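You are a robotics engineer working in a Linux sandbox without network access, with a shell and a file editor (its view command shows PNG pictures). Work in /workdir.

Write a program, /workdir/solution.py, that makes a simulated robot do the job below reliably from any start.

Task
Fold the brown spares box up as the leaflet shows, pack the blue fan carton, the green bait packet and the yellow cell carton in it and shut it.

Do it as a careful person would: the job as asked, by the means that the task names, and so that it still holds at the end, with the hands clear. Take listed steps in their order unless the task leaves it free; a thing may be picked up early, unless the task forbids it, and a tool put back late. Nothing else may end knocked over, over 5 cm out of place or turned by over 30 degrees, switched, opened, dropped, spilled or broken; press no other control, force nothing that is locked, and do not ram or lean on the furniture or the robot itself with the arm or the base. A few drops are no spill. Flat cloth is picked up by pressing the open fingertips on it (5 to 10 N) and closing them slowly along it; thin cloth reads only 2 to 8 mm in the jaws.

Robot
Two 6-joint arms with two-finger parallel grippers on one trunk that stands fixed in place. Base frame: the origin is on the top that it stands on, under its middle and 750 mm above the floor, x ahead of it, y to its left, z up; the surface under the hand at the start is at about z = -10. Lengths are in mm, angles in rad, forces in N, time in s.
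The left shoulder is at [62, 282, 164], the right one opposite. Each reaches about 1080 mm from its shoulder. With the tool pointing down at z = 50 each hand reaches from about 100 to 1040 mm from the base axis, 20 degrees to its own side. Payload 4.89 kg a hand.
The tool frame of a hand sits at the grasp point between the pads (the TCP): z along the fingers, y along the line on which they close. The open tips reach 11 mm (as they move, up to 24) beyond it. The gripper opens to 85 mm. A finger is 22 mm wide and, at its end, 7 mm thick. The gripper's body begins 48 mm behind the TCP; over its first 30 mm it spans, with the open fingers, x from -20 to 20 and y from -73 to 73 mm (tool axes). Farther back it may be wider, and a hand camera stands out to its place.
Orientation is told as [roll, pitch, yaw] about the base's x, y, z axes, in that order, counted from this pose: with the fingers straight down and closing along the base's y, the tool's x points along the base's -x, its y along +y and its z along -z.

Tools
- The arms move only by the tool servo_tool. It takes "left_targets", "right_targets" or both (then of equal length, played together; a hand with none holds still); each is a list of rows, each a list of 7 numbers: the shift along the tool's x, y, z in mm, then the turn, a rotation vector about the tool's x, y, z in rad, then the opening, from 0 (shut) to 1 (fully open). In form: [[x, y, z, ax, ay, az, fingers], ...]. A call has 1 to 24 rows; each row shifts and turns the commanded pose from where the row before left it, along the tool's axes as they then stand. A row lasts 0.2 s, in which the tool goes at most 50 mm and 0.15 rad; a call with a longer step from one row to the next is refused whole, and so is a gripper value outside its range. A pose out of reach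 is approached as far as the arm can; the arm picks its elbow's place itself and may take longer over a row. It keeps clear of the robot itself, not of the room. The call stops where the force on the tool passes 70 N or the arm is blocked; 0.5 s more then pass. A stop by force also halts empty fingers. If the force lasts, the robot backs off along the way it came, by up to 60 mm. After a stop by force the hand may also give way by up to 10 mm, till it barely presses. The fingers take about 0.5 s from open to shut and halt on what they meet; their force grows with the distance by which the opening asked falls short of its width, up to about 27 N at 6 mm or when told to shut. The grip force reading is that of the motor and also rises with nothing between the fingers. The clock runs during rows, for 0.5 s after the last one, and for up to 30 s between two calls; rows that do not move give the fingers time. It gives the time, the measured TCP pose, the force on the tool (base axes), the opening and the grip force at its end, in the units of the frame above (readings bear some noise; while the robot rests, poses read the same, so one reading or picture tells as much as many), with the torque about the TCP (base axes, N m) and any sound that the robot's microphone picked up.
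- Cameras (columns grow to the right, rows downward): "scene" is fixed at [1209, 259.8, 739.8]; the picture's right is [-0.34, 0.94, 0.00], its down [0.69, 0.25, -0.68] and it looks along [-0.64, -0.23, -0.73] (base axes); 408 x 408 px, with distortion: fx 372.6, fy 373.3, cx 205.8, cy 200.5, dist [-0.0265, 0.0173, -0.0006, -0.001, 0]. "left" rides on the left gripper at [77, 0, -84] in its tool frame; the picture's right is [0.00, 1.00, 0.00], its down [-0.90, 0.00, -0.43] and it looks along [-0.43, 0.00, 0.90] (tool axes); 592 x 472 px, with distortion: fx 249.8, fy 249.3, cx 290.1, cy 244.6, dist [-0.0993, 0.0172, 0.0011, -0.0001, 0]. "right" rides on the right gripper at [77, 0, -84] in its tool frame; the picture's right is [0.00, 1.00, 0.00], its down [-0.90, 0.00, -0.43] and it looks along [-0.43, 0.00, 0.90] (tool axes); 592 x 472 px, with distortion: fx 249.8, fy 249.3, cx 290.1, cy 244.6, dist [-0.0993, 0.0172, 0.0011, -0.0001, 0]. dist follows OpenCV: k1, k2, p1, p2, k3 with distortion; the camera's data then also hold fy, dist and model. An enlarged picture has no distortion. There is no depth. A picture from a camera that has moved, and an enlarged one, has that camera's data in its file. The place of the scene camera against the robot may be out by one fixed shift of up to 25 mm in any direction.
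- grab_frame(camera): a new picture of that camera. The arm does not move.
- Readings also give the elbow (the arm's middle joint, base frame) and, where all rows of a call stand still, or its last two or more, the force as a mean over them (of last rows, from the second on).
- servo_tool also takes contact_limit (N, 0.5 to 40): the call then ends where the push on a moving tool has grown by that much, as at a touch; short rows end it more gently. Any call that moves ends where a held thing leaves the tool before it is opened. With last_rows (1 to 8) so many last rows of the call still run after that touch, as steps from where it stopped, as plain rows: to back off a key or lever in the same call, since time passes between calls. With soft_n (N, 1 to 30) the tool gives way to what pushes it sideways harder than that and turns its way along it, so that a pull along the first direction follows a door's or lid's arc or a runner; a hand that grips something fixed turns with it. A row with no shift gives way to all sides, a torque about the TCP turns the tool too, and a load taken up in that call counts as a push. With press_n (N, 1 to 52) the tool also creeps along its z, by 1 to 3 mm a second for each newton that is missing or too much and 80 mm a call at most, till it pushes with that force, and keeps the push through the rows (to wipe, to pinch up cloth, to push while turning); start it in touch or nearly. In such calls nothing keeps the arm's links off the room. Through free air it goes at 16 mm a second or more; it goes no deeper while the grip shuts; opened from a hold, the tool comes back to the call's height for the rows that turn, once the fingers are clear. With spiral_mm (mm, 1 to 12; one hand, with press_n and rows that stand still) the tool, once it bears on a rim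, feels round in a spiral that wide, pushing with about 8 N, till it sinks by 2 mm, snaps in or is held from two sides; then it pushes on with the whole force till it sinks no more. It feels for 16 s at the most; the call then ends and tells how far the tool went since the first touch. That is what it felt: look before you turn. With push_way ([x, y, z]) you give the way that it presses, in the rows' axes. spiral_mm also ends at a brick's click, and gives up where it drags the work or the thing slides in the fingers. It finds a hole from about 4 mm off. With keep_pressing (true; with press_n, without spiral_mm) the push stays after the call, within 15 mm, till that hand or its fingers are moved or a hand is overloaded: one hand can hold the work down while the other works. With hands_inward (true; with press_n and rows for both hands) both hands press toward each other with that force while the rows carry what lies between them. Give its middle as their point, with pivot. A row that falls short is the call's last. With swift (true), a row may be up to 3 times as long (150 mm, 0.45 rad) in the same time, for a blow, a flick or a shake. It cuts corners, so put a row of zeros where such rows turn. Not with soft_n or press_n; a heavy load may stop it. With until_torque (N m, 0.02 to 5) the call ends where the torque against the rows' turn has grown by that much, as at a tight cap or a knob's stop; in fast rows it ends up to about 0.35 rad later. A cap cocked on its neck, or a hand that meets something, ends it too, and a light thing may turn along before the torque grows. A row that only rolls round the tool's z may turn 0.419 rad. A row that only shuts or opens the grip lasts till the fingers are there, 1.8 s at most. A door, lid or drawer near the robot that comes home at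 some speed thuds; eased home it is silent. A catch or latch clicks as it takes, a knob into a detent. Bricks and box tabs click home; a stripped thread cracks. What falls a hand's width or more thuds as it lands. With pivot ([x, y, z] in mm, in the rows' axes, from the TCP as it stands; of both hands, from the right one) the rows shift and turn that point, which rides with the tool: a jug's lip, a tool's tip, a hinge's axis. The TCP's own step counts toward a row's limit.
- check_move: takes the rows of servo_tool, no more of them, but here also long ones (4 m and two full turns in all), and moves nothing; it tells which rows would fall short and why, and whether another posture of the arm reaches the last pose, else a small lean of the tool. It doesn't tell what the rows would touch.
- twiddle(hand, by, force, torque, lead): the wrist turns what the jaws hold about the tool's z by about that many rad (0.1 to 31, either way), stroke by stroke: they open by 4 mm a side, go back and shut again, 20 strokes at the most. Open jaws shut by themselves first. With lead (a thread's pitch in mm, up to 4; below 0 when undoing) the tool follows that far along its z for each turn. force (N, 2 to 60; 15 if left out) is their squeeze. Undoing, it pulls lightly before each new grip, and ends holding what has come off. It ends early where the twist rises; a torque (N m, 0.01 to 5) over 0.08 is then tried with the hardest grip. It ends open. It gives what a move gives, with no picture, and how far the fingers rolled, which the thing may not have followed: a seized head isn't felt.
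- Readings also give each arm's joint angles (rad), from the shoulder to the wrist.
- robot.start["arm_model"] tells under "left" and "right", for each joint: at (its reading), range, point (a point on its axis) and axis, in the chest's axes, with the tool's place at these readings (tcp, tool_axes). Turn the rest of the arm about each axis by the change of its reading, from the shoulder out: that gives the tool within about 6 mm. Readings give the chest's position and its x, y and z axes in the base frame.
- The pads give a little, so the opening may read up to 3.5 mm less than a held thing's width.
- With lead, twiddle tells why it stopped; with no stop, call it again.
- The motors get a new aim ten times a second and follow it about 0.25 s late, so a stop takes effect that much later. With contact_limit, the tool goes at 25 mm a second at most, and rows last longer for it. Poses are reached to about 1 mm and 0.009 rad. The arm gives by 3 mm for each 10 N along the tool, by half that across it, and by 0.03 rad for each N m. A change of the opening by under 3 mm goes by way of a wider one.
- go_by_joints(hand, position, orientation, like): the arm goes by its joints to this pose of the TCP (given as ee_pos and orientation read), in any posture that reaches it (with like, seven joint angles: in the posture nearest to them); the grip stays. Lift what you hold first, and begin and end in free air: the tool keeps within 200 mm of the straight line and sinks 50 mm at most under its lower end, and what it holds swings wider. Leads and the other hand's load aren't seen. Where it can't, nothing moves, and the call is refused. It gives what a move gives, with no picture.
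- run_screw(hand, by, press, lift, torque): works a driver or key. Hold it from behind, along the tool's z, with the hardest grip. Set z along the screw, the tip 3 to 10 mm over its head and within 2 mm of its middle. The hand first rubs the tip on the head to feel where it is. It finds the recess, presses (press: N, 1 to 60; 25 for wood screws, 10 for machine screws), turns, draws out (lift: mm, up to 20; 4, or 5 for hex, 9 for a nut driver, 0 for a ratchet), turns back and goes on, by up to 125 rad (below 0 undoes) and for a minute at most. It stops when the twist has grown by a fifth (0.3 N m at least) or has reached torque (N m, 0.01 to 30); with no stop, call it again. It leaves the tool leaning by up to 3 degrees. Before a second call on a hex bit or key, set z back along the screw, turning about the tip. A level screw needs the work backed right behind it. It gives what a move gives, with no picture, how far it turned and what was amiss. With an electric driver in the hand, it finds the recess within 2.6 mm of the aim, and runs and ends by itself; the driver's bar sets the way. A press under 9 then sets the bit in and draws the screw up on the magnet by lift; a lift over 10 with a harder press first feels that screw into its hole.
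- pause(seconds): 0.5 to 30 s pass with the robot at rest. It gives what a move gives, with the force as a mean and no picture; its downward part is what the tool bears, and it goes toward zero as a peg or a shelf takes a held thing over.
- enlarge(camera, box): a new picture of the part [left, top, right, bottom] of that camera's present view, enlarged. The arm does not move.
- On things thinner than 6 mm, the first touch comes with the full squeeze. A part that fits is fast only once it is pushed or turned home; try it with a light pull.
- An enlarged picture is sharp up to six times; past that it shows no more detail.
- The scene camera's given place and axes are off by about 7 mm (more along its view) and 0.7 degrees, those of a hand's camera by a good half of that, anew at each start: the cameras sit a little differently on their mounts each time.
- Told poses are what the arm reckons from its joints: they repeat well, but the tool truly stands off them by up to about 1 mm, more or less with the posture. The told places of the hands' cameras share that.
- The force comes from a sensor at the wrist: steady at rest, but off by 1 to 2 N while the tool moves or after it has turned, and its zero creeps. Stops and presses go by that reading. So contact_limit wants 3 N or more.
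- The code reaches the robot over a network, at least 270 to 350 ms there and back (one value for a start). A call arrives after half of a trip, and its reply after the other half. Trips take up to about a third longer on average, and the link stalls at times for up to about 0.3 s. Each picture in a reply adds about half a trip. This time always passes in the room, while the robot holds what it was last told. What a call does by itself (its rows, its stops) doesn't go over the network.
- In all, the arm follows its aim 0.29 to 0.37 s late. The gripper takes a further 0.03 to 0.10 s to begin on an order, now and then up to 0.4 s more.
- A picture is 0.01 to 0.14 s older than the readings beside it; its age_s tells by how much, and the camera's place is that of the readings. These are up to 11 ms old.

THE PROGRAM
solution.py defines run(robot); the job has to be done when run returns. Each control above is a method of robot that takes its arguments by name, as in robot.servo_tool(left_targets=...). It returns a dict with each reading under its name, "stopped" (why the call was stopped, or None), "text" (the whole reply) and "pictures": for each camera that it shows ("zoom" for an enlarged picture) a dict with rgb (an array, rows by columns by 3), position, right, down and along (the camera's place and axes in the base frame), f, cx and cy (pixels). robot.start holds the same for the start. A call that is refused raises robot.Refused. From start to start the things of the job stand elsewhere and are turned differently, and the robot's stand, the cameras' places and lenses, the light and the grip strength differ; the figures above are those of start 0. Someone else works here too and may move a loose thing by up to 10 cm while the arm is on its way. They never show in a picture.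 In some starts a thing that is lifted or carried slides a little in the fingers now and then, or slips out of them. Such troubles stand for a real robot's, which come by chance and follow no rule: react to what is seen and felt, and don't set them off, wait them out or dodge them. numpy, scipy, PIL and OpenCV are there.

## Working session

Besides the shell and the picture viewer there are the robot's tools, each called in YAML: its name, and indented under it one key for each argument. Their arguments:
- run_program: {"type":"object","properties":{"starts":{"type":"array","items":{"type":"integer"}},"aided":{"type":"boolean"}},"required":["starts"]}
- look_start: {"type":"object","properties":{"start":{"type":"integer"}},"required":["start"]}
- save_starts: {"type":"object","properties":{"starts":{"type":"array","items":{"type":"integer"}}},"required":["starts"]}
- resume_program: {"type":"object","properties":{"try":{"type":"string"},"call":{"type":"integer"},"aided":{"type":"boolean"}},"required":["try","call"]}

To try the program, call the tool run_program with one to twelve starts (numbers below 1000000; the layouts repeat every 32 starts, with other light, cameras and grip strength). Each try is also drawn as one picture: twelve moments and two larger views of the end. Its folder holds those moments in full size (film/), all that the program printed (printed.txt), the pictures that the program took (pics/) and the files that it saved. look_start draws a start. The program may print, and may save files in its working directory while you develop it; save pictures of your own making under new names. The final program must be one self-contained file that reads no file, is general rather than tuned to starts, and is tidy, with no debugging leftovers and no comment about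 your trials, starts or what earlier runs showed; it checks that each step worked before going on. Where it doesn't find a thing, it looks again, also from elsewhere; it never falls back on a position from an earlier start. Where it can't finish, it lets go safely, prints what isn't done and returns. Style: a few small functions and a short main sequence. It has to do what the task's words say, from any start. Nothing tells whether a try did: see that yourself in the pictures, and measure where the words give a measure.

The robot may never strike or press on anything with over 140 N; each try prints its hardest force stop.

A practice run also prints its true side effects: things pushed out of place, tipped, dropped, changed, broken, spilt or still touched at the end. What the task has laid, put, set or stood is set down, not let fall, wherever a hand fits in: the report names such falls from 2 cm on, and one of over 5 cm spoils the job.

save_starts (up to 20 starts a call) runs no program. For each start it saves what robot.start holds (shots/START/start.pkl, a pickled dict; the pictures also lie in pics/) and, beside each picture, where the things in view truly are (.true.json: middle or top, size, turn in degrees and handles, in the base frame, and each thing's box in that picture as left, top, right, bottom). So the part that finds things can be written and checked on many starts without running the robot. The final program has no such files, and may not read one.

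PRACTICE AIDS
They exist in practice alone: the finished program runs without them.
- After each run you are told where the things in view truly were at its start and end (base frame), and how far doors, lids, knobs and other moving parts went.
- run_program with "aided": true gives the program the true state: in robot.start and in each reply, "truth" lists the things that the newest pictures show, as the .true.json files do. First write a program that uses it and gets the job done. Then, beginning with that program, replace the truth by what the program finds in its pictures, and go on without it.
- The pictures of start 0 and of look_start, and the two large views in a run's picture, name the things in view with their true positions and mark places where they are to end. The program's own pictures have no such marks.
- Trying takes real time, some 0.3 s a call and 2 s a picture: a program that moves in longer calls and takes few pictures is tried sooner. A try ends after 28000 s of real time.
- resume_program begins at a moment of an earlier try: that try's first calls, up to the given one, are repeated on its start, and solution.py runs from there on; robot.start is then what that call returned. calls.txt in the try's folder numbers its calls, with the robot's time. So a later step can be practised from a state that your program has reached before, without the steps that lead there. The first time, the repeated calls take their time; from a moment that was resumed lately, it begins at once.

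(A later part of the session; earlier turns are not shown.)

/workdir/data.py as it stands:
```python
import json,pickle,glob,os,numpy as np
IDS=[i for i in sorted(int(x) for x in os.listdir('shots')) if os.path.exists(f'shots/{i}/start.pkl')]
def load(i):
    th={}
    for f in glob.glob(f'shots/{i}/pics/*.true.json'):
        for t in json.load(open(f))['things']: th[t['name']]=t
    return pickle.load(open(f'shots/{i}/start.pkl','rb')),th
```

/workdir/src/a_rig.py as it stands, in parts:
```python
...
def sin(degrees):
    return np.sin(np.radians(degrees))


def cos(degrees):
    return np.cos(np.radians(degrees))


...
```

View /workdir/runs/044_start25/film.png

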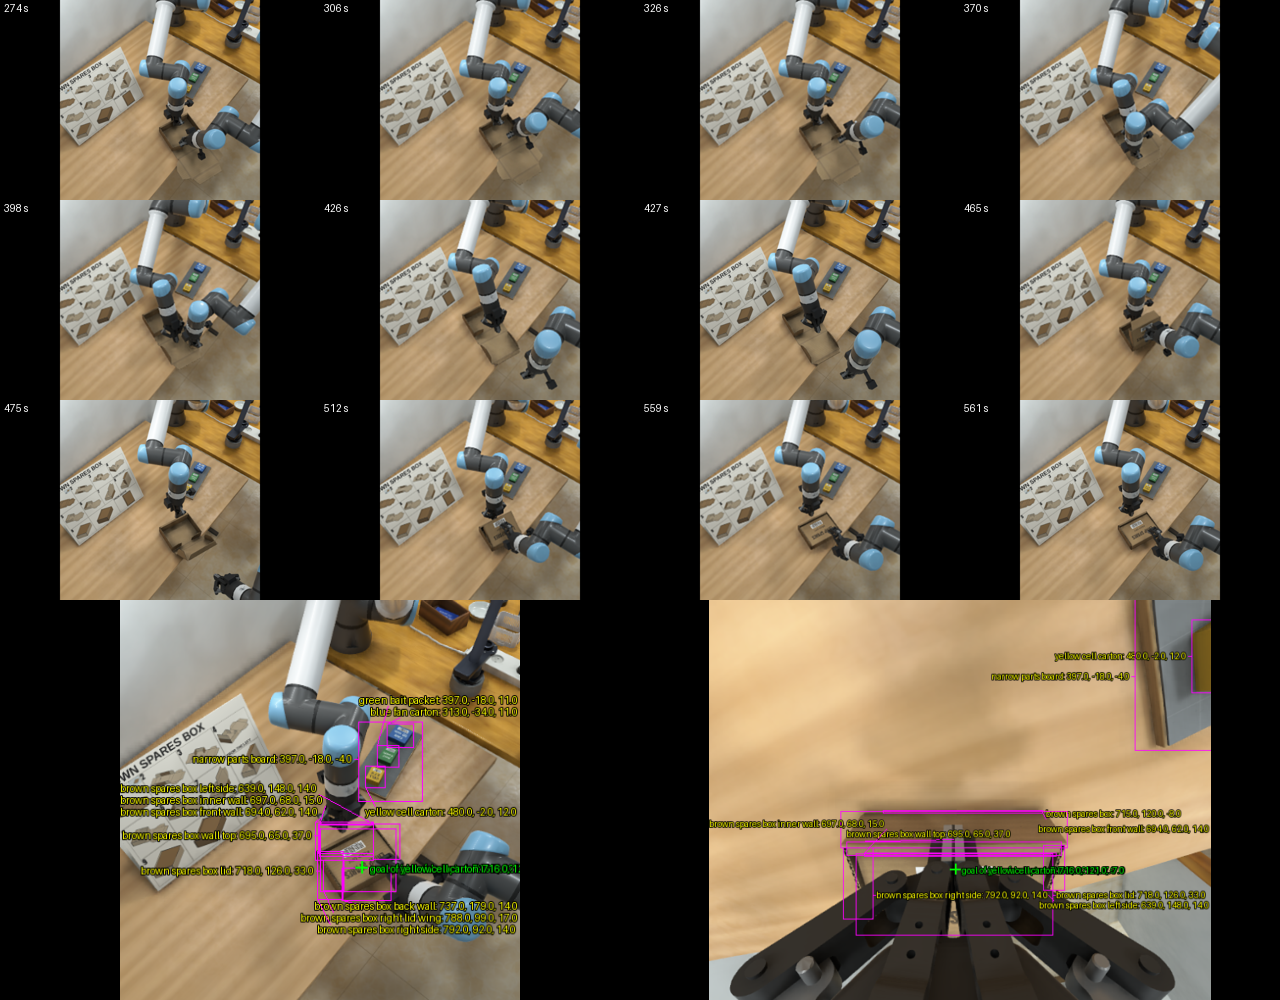

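```bash
cd /workdir; head -22 runs/044_start25/printed.txt; python - <<'E'
from data import *
for i in IDS:
    s,t=load(i)
    b=t['narrow parts board']; l=t.get('box leaflet'); x=t['brown spares box']
    a=np.radians(b['yaw']); c=np.array(b['centre'][:2]); R=np.array([[np.cos(a),np.sin(a)],[-np.sin(a),np.cos(a)]])
    P=np.array([[55,130],[55,-130],[-55,130],[-55,-130]])@R+c; P=P[np.argsort(-P[:,0])][:2].round().astype(int).tolist()
    print(i,'box',x['centre'][:2],x['yaw'],'board',b['centre'][:2],b['yaw'],P,'leaf',l and (l['centre'][:2],l['yaw']),'cam',np.round(s['pictures']['scene']['position']).astype(int).tolist())
E
```

```text
5 edge l(47.3 -0.4 -3.1) g0 F(10 0 -1) lf=-0 | 720 20 -8 -20 0
6 top l(38.7 -0.4 21.5) g0 F(14 2 3) lf=41 | 720 19 -8 -20 0
8 over l(6.3 -0.2 26.9) g0 F(5 -0 -2) lf=102 | 720 19 -8 -20 0
9 rel l(61.2 -0.2 79.4) g0 F(0 1 -4) lf=52 | 720 19 -8 -20 0
15 grip r(0.4 -57.8 19.8) g10 F(-1 0 0) wt=82 iw=99 | 718 19 -8 -20 0
16 carry r(-0.4 -58.4 19.7) g10 F(-0 -1 1) wt=82 iw=99 | 719 130 -8 -20 0
21 0 l(150.7 -0.2 -8.2) g0 F(2 0 -2) bw=-0? l=2 lf=52 llw=99 rlw=98 lbe=90? rbe=92 ls=90 | 719 130 -8 -20 0
22 15 l(146.0 -0.2 29.6) g0 F(2 -0 -3) bw=-0? l=8 lf=52 llw=99 rlw=98 lbe=90? rbe=92 ls=90 | 719 131 -7 -20 1
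23 30 l(131.8 -0.1 63.7) g0 F(2 -0 -4) bw=-0? l=12 lf=52 llw=99 rlw=98 lbe=90? rbe=92 ls=90 | 719 131 -7 -20 1
24 45 l(109.4 -0.2 93.6) g0 F(2 -0 -4) bw=-0? l=12 lf=52 llw=99 rlw=98 lbe=90? rbe=92 ls=90 | 719 131 -7 -20 1
25 60 l(79.5 0.2 116.1) g0 F(2 0 -3) bw=-0? l=12 lf=52 llw=99 rlw=98 lbe=90? rbe=92 ls=90 | 719 131 -7 -20 1
26 75 l(45.2 0.1 130.8) g0 F(2 0 -3) bw=-0? l=11 lf=52 llw=99 rlw=98 lbe=90? rbe=92 ls=90 | 719 131 -7 -20 1
27 90 l(7.9 0.5 135.9) g0 F(2 -0 -3) bw=83 l=10 lf=52 llw=99 rlw=98 lbe=90? rbe=92? ls=90 | 719 131 -8 -20 1
28 100 l(-16.5 -0.0 133.4) g0 F(2 0 -2) bw=91 l=13 lf=52 llw=99 rlw=98 lbe=90? rbe=92? ls=90 | 719 130 -8 -20 1
30 rel l(207.7 -0.2 71.9) g0 F(1 0 -2) bw=47 l=1 lf=52 llw=99? rlw=98? lbe=90 rbe=92 ls=90 | 719 131 -8 -20 0
35 end l(0.3 269.2 71.9) g0 F(-0 1 -2) bw=47 fw=89 iw=97 l=1 lbe=90 lf=52 lfe=90 llw=99? ls=90 rbe=92 rlw=98 rs=90 wt=82 | 719 131 -8 -20 0
37 top r(0.3 -66.0 45.0) g0 F(0 -0 16) ls=90 fw=89 wt=82 iw=97 | 719 131 -8 -20 0
42  l(0.5 190.2 50.0) g85 F(0 -0 -2) bw=47 l=1 lf=52 llw=99 rlw=98 lbe=90? rbe=92? fw=90 wt=82 | 719 131 -8 -20 0
43  l(0.1 149.9 75.2) g85 F(-0 1 -2) bw=62 l=2 lf=52 llw=99 rlw=98 lbe=90? rbe=92? fw=90 wt=82 | 719 131 -8 -20 0
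44  l(0.4 110.2 85.3) g85 F(-0 0 -1) bw=78 l=3 lf=52 llw=99 rlw=98 lbe=90 rbe=92 fw=90 wt=82 | 719 131 -8 -20 0
45  l(-0.1 70.1 83.7) g85 F(-0 2 -1) bw=91 l=12 lf=52 llw=99 rlw=98 lbe=90 rbe=92 fw=90 wt=82 | 719 131 -7 -20 1
46  l(-0.3 36.4 71.3) g85 F(-0 4 -1) bw=91 l=39 lf=52 llw=99 rlw=98 lbe=91 rbe=92 fw=91 wt=82 | 719 131 -7 -20 2Traceback (most recent call last):
  File "<stdin>", line 4, in <module>
KeyError: 'narrow parts board'
```

```bash
cd /workdir && cat mk.sh ed.py && cat src/a_rig.py
```

```text
#!/bin/sh
cd /workdir && cat src/a_rig.py src/z_dbg.py src/e1.py src/${1:-run}.py > solution.py && python -m py_compile solution.py && echo built
import re,sys
def put(path,text):
    """replace top-level defs in path by those in text (append if new)"""
    s=open(path).read()
    for blk in re.split(r'\n(?=(?:def|class) )','\n'+text.strip('\n'))[1:]:
        name=re.match(r'(?:def|class) (\w+)',blk).group(1)
        m=re.search(r'^(?:def|class) '+name+r'\b.*?(?=^\S|\Z)(?<=\n)',s,re.S|re.M) 
        m=re.search(r'^(?:def|class) '+name+r'\b[^\n]*\n(?:[ \t][^\n]*\n|\n)*',s,re.M)
        blk=blk.rstrip('\n')+'\n\n\n'
        s=s[:m.start()]+blk+s[m.end():] if m else s.rstrip('\n')+'\n\n\n'+blk
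    open(path,'w').write(s)
if __name__=='__main__': put(sys.argv[1],sys.stdin.read())
import re
from contextlib import contextmanager

import cv2
import numpy as np
from scipy.optimize import least_squares
from scipy.spatial.transform import Rotation

TABLE = -10.0
DOWN = np.diag([-1.0, 1.0, -1.0])
ARM_FOOT = {'left': (60, 420), 'right': (60, -420)}
LEAST_SPIN = {'left': -15, 'right': 15}
FIELDS = ('x', 'y', 'z', 'spin', 'lean_x', 'lean_y', 'gap')
to = dict


class Unfinished(Exception):
    """A step failed and could not be put right."""


def sin(degrees):
    return np.sin(np.radians(degrees))


def cos(degrees):
    return np.cos(np.radians(degrees))


def wrap(degrees, period=360):
    return (degrees + period / 2) % period - period / 2


def turned(points, degrees):
    return np.asarray(points, float) @ [[cos(degrees), sin(degrees)], [-sin(degrees), cos(degrees)]]


def placed(points, place):
    """Points of a frame that lies at place = (x, y, yaw), in the base frame."""
    return turned(points, place[2]) + place[:2]


def tip_length(gap):
    """How far the fingertips reach beyond the TCP."""
    return np.sqrt(57.5 ** 2 - (gap / 2 - 5.7) ** 2) - 33.4


def tool_frame(pose):
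    lean = Rotation.from_rotvec([-pose[5], pose[4], 0], degrees=True)
    axes = (lean * Rotation.from_euler('z', pose[3] - 180, degrees=True)).as_matrix() @ DOWN
    return pose[:3] + [0, 0, TABLE] - tip_length(pose[6]) * axes[:, 2], axes


def servo_row(start, end):
    (here, axes), (there, new_axes) = tool_frame(start), tool_frame(end)
    turn = Rotation.from_matrix(axes.T @ new_axes).as_rotvec()
    return np.r_[(there - here) @ axes, turn, np.clip(end[6] / 85, 0, 1)].round(7).tolist()


class Rig:
    """Moves the hands through waypoints given in the frame that lies at self.place.

    A pose holds FIELDS: the point between the fingertips (z above the table), the azimuth of the
    hand's camera, the degrees by which the wrist leans toward x and y, and the opening in mm.
    """

    def __init__(self, robot):
        self.robot, self.state, self.place = robot, robot.start, np.zeros(3)
        self.aim = {hand: self.measured(hand) for hand in ARM_FOOT}

    @contextmanager
    def frame(self, x, y, yaw):
        """Within this block waypoints are given in a frame set in the present one."""
        outer = self.place
        self.place = np.r_[placed((x, y), outer), outer[2] + yaw]
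        try:
            yield
        finally:
            self.place = outer

    def measured(self, hand):
        turn = Rotation.from_euler('xyz', self.state[hand + '_orientation'])
        up, gap = turn.apply([0, 0, 1]), min(self.state[hand + '_opening'], 85)
        lean = np.degrees(up[:2]) / np.sinc(np.arccos(min(up[2], 1)) / np.pi)
        spin = (Rotation.from_rotvec([lean[1], -lean[0], 0], degrees=True) * turn).as_rotvec(degrees=True)[2]
        tip = self.state[hand + '_ee_pos'] - tip_length(gap) * up - [0, 0, TABLE]
        return np.r_[tip, (spin + 180 - LEAST_SPIN[hand]) % 360 + LEAST_SPIN[hand], lean, gap]

    def local(self, pose):
        yaw = self.place[2]
        values = np.r_[turned(pose[:2] - self.place[:2], -yaw), pose[2], pose[3] - yaw, turned(pose[4:6], -yaw), pose[6]]
        return dict(zip(FIELDS, values))

    def pose(self, hand):
        return self.local(self.measured(hand))

    def force(self, hand):
        force = self.state[hand + '_wrist_force']
        return np.r_[turned(force[:2], -self.place[2]), force[2]]

    def changed(self, hand, pose, change):
        p = np.array(list({**self.local(pose), **change}.values()), float)
        spin = (p[3] + self.place[2] - LEAST_SPIN[hand]) % 360 + LEAST_SPIN[hand]
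        return np.r_[placed(p[:2], self.place), p[2], spin, turned(p[4:6], self.place[2]), p[6]]

    def move(self, hand, *waypoints, **options):
        return self.move_hands({hand: waypoints}, **options)

    def move_hands(self, ways, step=30, rest=0):
        """Each waypoint names the fields that change. Tells whether the move ran to its end."""
        paths = {hand: [self.aim[hand]] for hand in ways}
        for changes in zip(*ways.values()):
            ends = {hand: self.changed(hand, paths[hand][-1], change) for hand, change in zip(ways, changes)}
            spans = [ends[hand] - paths[hand][-1] for hand in ways]
            rows = 1 + int(max(max(np.linalg.norm(s[:3]) / step, np.linalg.norm(s[3:6]) / 8) for s in spans))
            for hand, path in paths.items():
                path.extend(np.linspace(path[-1], ends[hand], rows + 1)[1:])
        for path in paths.values():
            path.extend([path[-1]] * rest)
        return self.play(paths)

    def play(self, paths):
        """Card that slides off open fingers counts as a lost load and ends a call; the move is then taken up again."""
        while max(map(len, paths.values())) > 1:
            rows = {hand + '_targets': list(map(servo_row, path, path[1:25])) for hand, path in paths.items()}
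            self.state = self.robot.servo_tool(**rows)
            lost = re.search(r'row (\d+).*left the tool', self.state['text'])
            if not lost and (self.state['stopped'] or 'out of reach' in self.state['text']):
                for hand in self.aim if self.state['stopped'] else paths:
                    self.aim[hand] = np.r_[self.measured(hand)[:6], self.aim[hand][6]]
                return False
            done = int(lost[1]) if lost else max(map(len, rows.values()))
            paths = {hand: path[done:] for hand, path in paths.items()}
            self.aim.update({hand: path[0] for hand, path in paths.items()})
            if lost:
                length = max(map(len, paths.values()))
                paths = {hand: [*np.linspace(np.r_[self.measured(hand)[:6], aim[6]], aim, 5), *paths.get(hand, [aim] * length)]
                         for hand, aim in self.aim.items()}
        return True
```

```bash
cd /workdir && cat src/z_dbg.py && cat src/e1.py && cat src/run_full.py && cat src/run.py
```

```text
np.set_printoptions(suppress=True,precision=1,linewidth=200)
class Spy:
    def __init__(s,robot): s.r=robot; s.start=robot.start; s.Refused=robot.Refused; s.T={}; s.t=robot.start.get('time',0); s.n=0; s.take(robot.start)
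    def take(s,r):
        s.t=r.get('time',s.t)
        for t in r.get('truth') or []: s.T[t['name'].replace('brown spares box','').strip()]=dict(t,time=s.t)
    def __getattr__(s,n):
        def f(**kw):
            r=getattr(s.r,n)(**kw); s.n+=1; s.take(r)
            if n in('servo_tool','pause'):
                odd=[l[:130] for l in r['text'].split('\n') if not l.startswith(('time','left_','right_','chest','left joints','right joints','stops so'))]
                if odd: print('  !',s.n,odd)
                if STRICT and 'left the tool' not in r['text'] and (r['stopped'] or 'out of reach' in r['text']): raise Unfinished('stop')
            return r
        return f
def short(n): return ''.join(w[0] for w in n.split())
def show(g,tag,h,names=''):
    T=g.robot.T; p=g.pose(h); A={short(n):t for n,t in T.items() if 'now' in t}
    a=' '.join(f"{n}={A[n]['now']:.0f}"+('' if A[n]['time']==g.robot.t else '?') for n in (sorted(A) if names=='all' else names.split()) if n in A)
    b=T.get('')
    print(f"{g.robot.n} {tag} {h[0]}({p['x']:.1f} {p['y']:.1f} {p['z']:.1f}) g{p['gap']:.0f} F({' '.join('%.0f'%f for f in g.force(h))})",a,*(('|',*map(int,b['centre']),int(b['yaw']),b['tilt']) if b else ()))
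def true_place(g,cams=('scene',)):
    for c in cams: g.robot.grab_frame(camera=c)
    b=g.robot.T['']; return np.array([*b['centre'][:2],b['yaw']])
STRICT=True
def run(robot):
    rig = Rig(Spy(robot))
    try: main(rig)
    except Unfinished as e: print('UNFINISHED', e)
def rehold(rig, hand):
    a=rig.aim[hand]; out=a[:2]-ARM_FOOT[hand]; a[:2]-=.2*24*out/np.linalg.norm(out); a[2]-=23.3; a[6]=0
ALL=('scene','left','right')
def resync(rig):
    rig.robot.pause(seconds=.5)
    for h in rig.aim:
        if np.linalg.norm(rig.state[h+'_wrist_force'])<5: rig.aim[h][:6]=rig.measured(h)[:6]


def press(rig, hand, depth):
    """Bears on the card under the shut fingers; the arm yields outward, so the aim is drawn in."""
    pose = rig.local(rig.aim[hand])
    out = turned(rig.aim[hand][:2] - ARM_FOOT[hand], -rig.place[2])
    x, y = (pose['x'], pose['y']) - 0.2 * depth * out / np.linalg.norm(out)
    touch = 3 + 11 * sin(np.hypot(pose['lean_x'], pose['lean_y']))
    rig.move(hand, to(z=touch + 8))
    rig.move(hand, to(z=touch), to(x=x, y=y, z=touch - depth), step=4, rest=1)


def drag(rig, shift):
    rig.move('left', to(x=0, y=20, z=120, spin=180 - rig.place[2], lean_x=0, lean_y=0, gap=0))
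    press(rig, 'left', 8)
    x, y = turned(shift, -rig.place[2]) / 0.85 + (0, 20)
    rig.move('left', to(x=x, y=y), step=10, rest=1)
    rig.move('left', to(z=150))


def hold(rig, hand, x, y, azimuth, lean=25):
    rig.move(hand, to(x=x, y=y, z=110, spin=azimuth, lean_x=lean * cos(azimuth), lean_y=lean * sin(azimuth), gap=0))
    press(rig, hand, 24)
    show(rig, 'hold', hand)


def lift_edge(rig, hand, length, spin, n='', rise=1, bite=5.5, top=45):
    """In a frame with its y on the crease and its x along the panel: catches the free edge and swings it up."""
    rig.move(hand, to(x=length + 20, y=0, z=75, spin=spin, lean_x=0, lean_y=0, gap=0), to(z=8))
    rig.move(hand, to(z=-2), to(x=length + 11 - 3.5, z=-4), step=3, rest=1); show(rig, 'edge', hand, n)
    z = -1
    crease = rig.pose(hand)['x'] - length
    reach = length - bite
    arc = lambda a: to(x=crease + reach * cos(a), z=z + rise * reach * sin(a))
    rig.move(hand, *[arc(a) for a in np.arange(-170 / length, top, 150 / length)]); show(rig, 'top', hand, n)
    return crease


def fold_side(rig, s):
    n = 'ls' if s < 0 else 'rs'
    with rig.frame(s * 81.5, 10, 90 - 90 * s):
        c = lift_edge(rig, 'left', 45, min((0, 180), key=lambda a: abs(wrap(a + rig.place[2] - 110))), n)
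        rig.move('left', *[to(x=c + u, z=z) for u, z in ((22, 36), (0, 36), (-14, 35), (-27, 29), (-35, 17))], step=5)
        rig.robot.pause(seconds=8); show(rig, 'over', 'left', n)
        rig.move('left', to(x=c - 10, z=40), to(x=c + 10, z=44), to(z=80), step=8); show(rig, 'rel', 'left', n)


def carry(rig, s, places):
    spin = min((90, 270), key=lambda a: abs(wrap(a + (rig.place[2] + places[-1][2]) / 2 - 165)))
    grip = to(x=s * 81.5, y=0, z=14, spin=spin, lean_x=0, lean_y=0, gap=0)
    rig.move('left', to(grip, z=110, gap=45), to(z=14))
    rig.move('left', to(grip, gap=24), to(gap=12), grip, rest=3); show(rig, 'grip', 'left', 'ls rs')
    for rig.place in places:
        rig.move('left', grip, step=15); show(rig, 'carry', 'left', 'ls rs')
    rig.move('left', to(gap=12), to(gap=24), to(gap=45), rest=3)
    rig.move('left', to(z=110))


def fold_ear(rig, hand, s, e, angle=140, lean=(-12, 4)):
    n = 'lr'[s > 0] + 'fb'[e > 0] + 'e'
    def finger(a, r=36):
        """Beside the ear when that is turned in by a."""
        off = 1.5 + 11 * abs(sin(a)) + 9 * abs(cos(a))
        return to(x=s * (82 - r * sin(a) + off * cos(a)), y=e * (58.3 + r * cos(a) + off * sin(a)))
    rig.move(hand, to(x=s * 122, y=e * 72, z=70, spin=90 * e, lean_x=lean[0] * s, lean_y=lean[1] * e, gap=0), to(z=7 + lean[1] / 5))
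    rig.move(hand, *[finger(a) for a in np.linspace(-20, angle, 9)], step=8)
    rig.robot.pause(seconds=4); show(rig, 'ear', hand, n + ' ls rs')
    rig.move(hand, *[finger(a) for a in np.linspace(angle, 50, 5)], to(z=70), step=15); show(rig, 'rel', hand, n + ' ls rs')


def front(rig, dz=0):
    N='fw wt iw ls rs lfe rfe'
    with rig.frame(0, -61.6, -90):
        c = lift_edge(rig, 'right', 93.4, 0, 'fw wt iw', rise=.88, top=40)
        rig.move('right', to(x=c + 88, z=28), to(x=c + 98, z=13), to(z=2), step=6); show(rig, 'back', 'right', N)
        rig.robot.grab_frame(camera='right')
        for u, z in ((90, 2), (85, 14), (78, 26), (68, 34), (57, 39), (45, 42), (30, 53), (15, 59), (0, 62), (-15, 61), (-26, 57), (-31, 50), (-31, 43)):
            rig.move('right', to(x=c + u, z=z + dz), step=4); show(rig, '', 'right', N)
    def jaws(outer, inner, z, lean=0):
        gap = (inner - outer) / cos(lean)
        return to(y=(outer + inner) / 2, z=z - gap / 2 * sin(lean), lean_y=-lean, gap=gap)
    for w in (to(spin=180), jaws(-56,-38,43), jaws(-84,-37,43), jaws(-84,-37,43,14), jaws(-63,-30,43,16), jaws(-63,-30,34,10), jaws(-63,-31,26,4), jaws(-63,-36,20), jaws(-63,-43,14), jaws(-63,-49,12), to(y=-58.3, gap=0)):
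        rig.move('right', w, step=3); show(rig, '', 'right', N)
    rig.place = true_place(rig, ALL)


def fold_flap(rig):
    n='lf'
    with rig.frame(0, 219.8, 90):
        c = lift_edge(rig, 'left', 36.2, 0, n, bite=6.5)
        rig.move('left', *[to(x=c + u, z=z) for u, z in ((18, 27), (0, 27), (-6, 27))], step=5)
        rig.robot.grab_frame(camera='left'); show(rig, 'over', 'left', n)
        rig.move('left', to(x=c + 35, z=20), to(x=c + 50, z=80), step=8); show(rig, 'rel', 'left', n)


def carry_tray(rig, place):
    grip = to(x=0, y=-58.3, z=19, spin=180, lean_x=0, lean_y=0, gap=0)
    rig.move('right', to(grip, z=80, gap=35), to(z=19))
    rig.move('right', to(grip, gap=24), to(gap=14), grip, rest=3); show(rig, 'grip', 'right', 'fw wt iw')
    rig.place = np.array(place, float)
    rig.move('right', grip, step=15); show(rig, 'carry', 'right', 'fw wt iw')


def shut(rig):
    N='bw l lf llw rlw lbe rbe fw wt'
    rig.move('right', to(z=130), to(x=0, y=-65, z=110, spin=270, lean_x=0, lean_y=-27, gap=0), to(z=53))
    rig.move('right', to(z=45), to(y=-67, z=36), step=4, rest=1); show(rig, 'top', 'right', 'ls fw wt iw')
    def lower(u, z, lean): return to(y=61.6 + u - 42.5 * cos(lean), z=z + 42.5 * sin(lean), lean_y=lean)
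    def upper(u, z, lean=55): return lower(u + 85 * cos(lean), z - 85 * sin(lean), lean)
    rig.move('left', to(upper(190, 90), x=0, spin=180, lean_x=0, gap=85))
    for c in ALL: rig.robot.grab_frame(camera=c)
    for w in (upper(105, 85), upper(65, 110), upper(25, 120), upper(-15, 118), lower(-1, 36, 55), lower(-1, 28, 50), lower(-1, 24, 46)):
        rig.move('left', w, step=10); show(rig, '', 'left', N)
    rig.move('right', to(z=50), step=4)
    rig.move('right', to(y=-100, z=60), to(y=-95, z=80, lean_y=-5)); show(rig, 'free', 'left', N)
    for w in (to(y=-79, z=79), to(y=-73, z=68), to(y=-67, z=57), to(y=-62, z=50)):
        rig.move('right', w, step=4); show(rig, 'tuck', 'right', N)
    for w in ((-2, 18, 40), (-2, 16, 35), (-2, 16, 31)):
        rig.move('left', lower(*w), step=4); show(rig, w, 'left', N); show(rig, 'tuck', 'right')
    rig.move('right', to(y=-90, z=55), step=8)
    for w in ((-2, 16, 25), (-1, 13, 22), (-1, 10, 20)):
        rig.move('left', lower(*w), step=4); show(rig, w, 'left', N)
    rig.robot.pause(seconds=8)
    rig.move('left', lower(10, 22, 25), step=3); show(rig, 'rel', 'left', N)
    rig.move('left', lower(60, 70, 45), step=10); show(rig, 'rel', 'left', N)
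    rig.robot.pause(seconds=20)


def let_go(rig, hand):
    rig.move(hand, to(gap=14), to(gap=24), to(gap=35), rest=3)
    rig.move(hand, to(z=110))


def raise_back(rig):
    N='bw l lf llw rlw lbe rbe ls'
    def corner(u, z, lean=45): return to(x=u + 11 * cos(lean), z=z - 11 * sin(lean), lean_x=lean)
    with rig.frame(0, 61.6, 90):
        rig.move('left', to(corner(205, 70), y=0, spin=0, lean_y=0, gap=0), corner(195, -22), corner(150, -22))
        for a in (0, 15, 30, 45, 60, 75, 90, 100):
            rig.move('left', corner(143 * cos(a), 143 * sin(a)), step=10); show(rig, a, 'left', N)
            if rig.force('left')[0] > 15: raise Unfinished('back wall')
        rig.robot.pause(seconds=8)
        rig.move('left', *[corner(143 * cos(a), 143 * sin(a)) for a in (80, 60, 40)], corner(200, 80), step=15); show(rig, 'rel', 'left', N)


def fold_wing(rig, s):
    n = 'lr'[s > 0] + 'lw'
    with rig.frame(77 * s, 178, 90 - 90 * s):
        c = lift_edge(rig, 'left', 37, min((0, 180), key=lambda a: abs(wrap(a + rig.place[2] - 110))), n, bite=6.5)
        rig.move('left', *[to(x=c + u, z=z) for u, z in ((18, 29), (0, 29), (-12, 28), (-24, 22), (-32, 14), (-36, 12))], step=5)
        rig.robot.pause(seconds=8); show(rig, 'over', 'left', n)
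        rig.move('left', to(x=c - 10, z=32), to(x=c + 10, z=36), to(z=80), step=8); show(rig, 'rel', 'left', n)




def main(rig):
    rig.move('right', to(x=450, y=-150, z=330))
    rig.place = true_place(rig)
    drag(rig, (760, 65 + 75 * abs(cos(rig.place[2]))) - rig.place[:2])
    rig.place = true_place(rig)
    s = 1 if abs(wrap(rig.place[2] - 80)) < 90 else -1
    out = wrap(rig.place[2] + 90 - 90 * s)
    az = max(215, out + 100) - rig.place[2]
    rig.move('left', to(x=s * 150, y=10, z=150))
    hold(rig, 'right', 42 * cos(az), 42 * sin(az), az)
    fold_side(rig, s)
    rig.move('right', to(z=150)); keep, rig.place = rig.place, np.zeros(3)
    rig.move('right', to(x=450, y=-100, z=330)); rig.place = keep
    carry(rig, s, [np.array([760, 100, rig.place[2] / 2 - 10]), np.array([720, 130, -20.])])
    rig.move('left', to(x=-s * 140, y=40, z=90, spin=180))
    rig.place = true_place(rig); print(rig.place)
    hold(rig, 'right', 0, -42, 270)
    fold_side(rig, -s)
    for s in (1, -1): fold_ear(rig, 'left', s, 1)
    rig.move('right', to(z=110), to(y=-120, z=130, lean_y=0))
    hold(rig, 'left', 0, 32, 90, 30)
    rig.place = true_place(rig)
    for s in (1, -1): fold_ear(rig, 'right', s, -1)
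    rig.place = true_place(rig, ('scene', 'left', 'right')); show(rig, 'end', 'left', 'all')
    front(rig)
def main(rig):
    rehold(rig,'right'); rig.place = true_place(rig, ALL)
    fold_flap(rig)
    rig.move('right', to(z=110)); rig.move('left', to(y=380, z=150)); resync(rig)
    rig.place = true_place(rig)
    carry_tray(rig, (720, 130, -20))
    rig.place = true_place(rig, ALL)
    raise_back(rig)
    let_go(rig, 'right')
    rig.place = true_place(rig, ALL); show(rig, 'end', 'left', 'all')
    shut(rig)
    rig.place = true_place(rig, ALL); show(rig, 'end', 'left', 'all')
```

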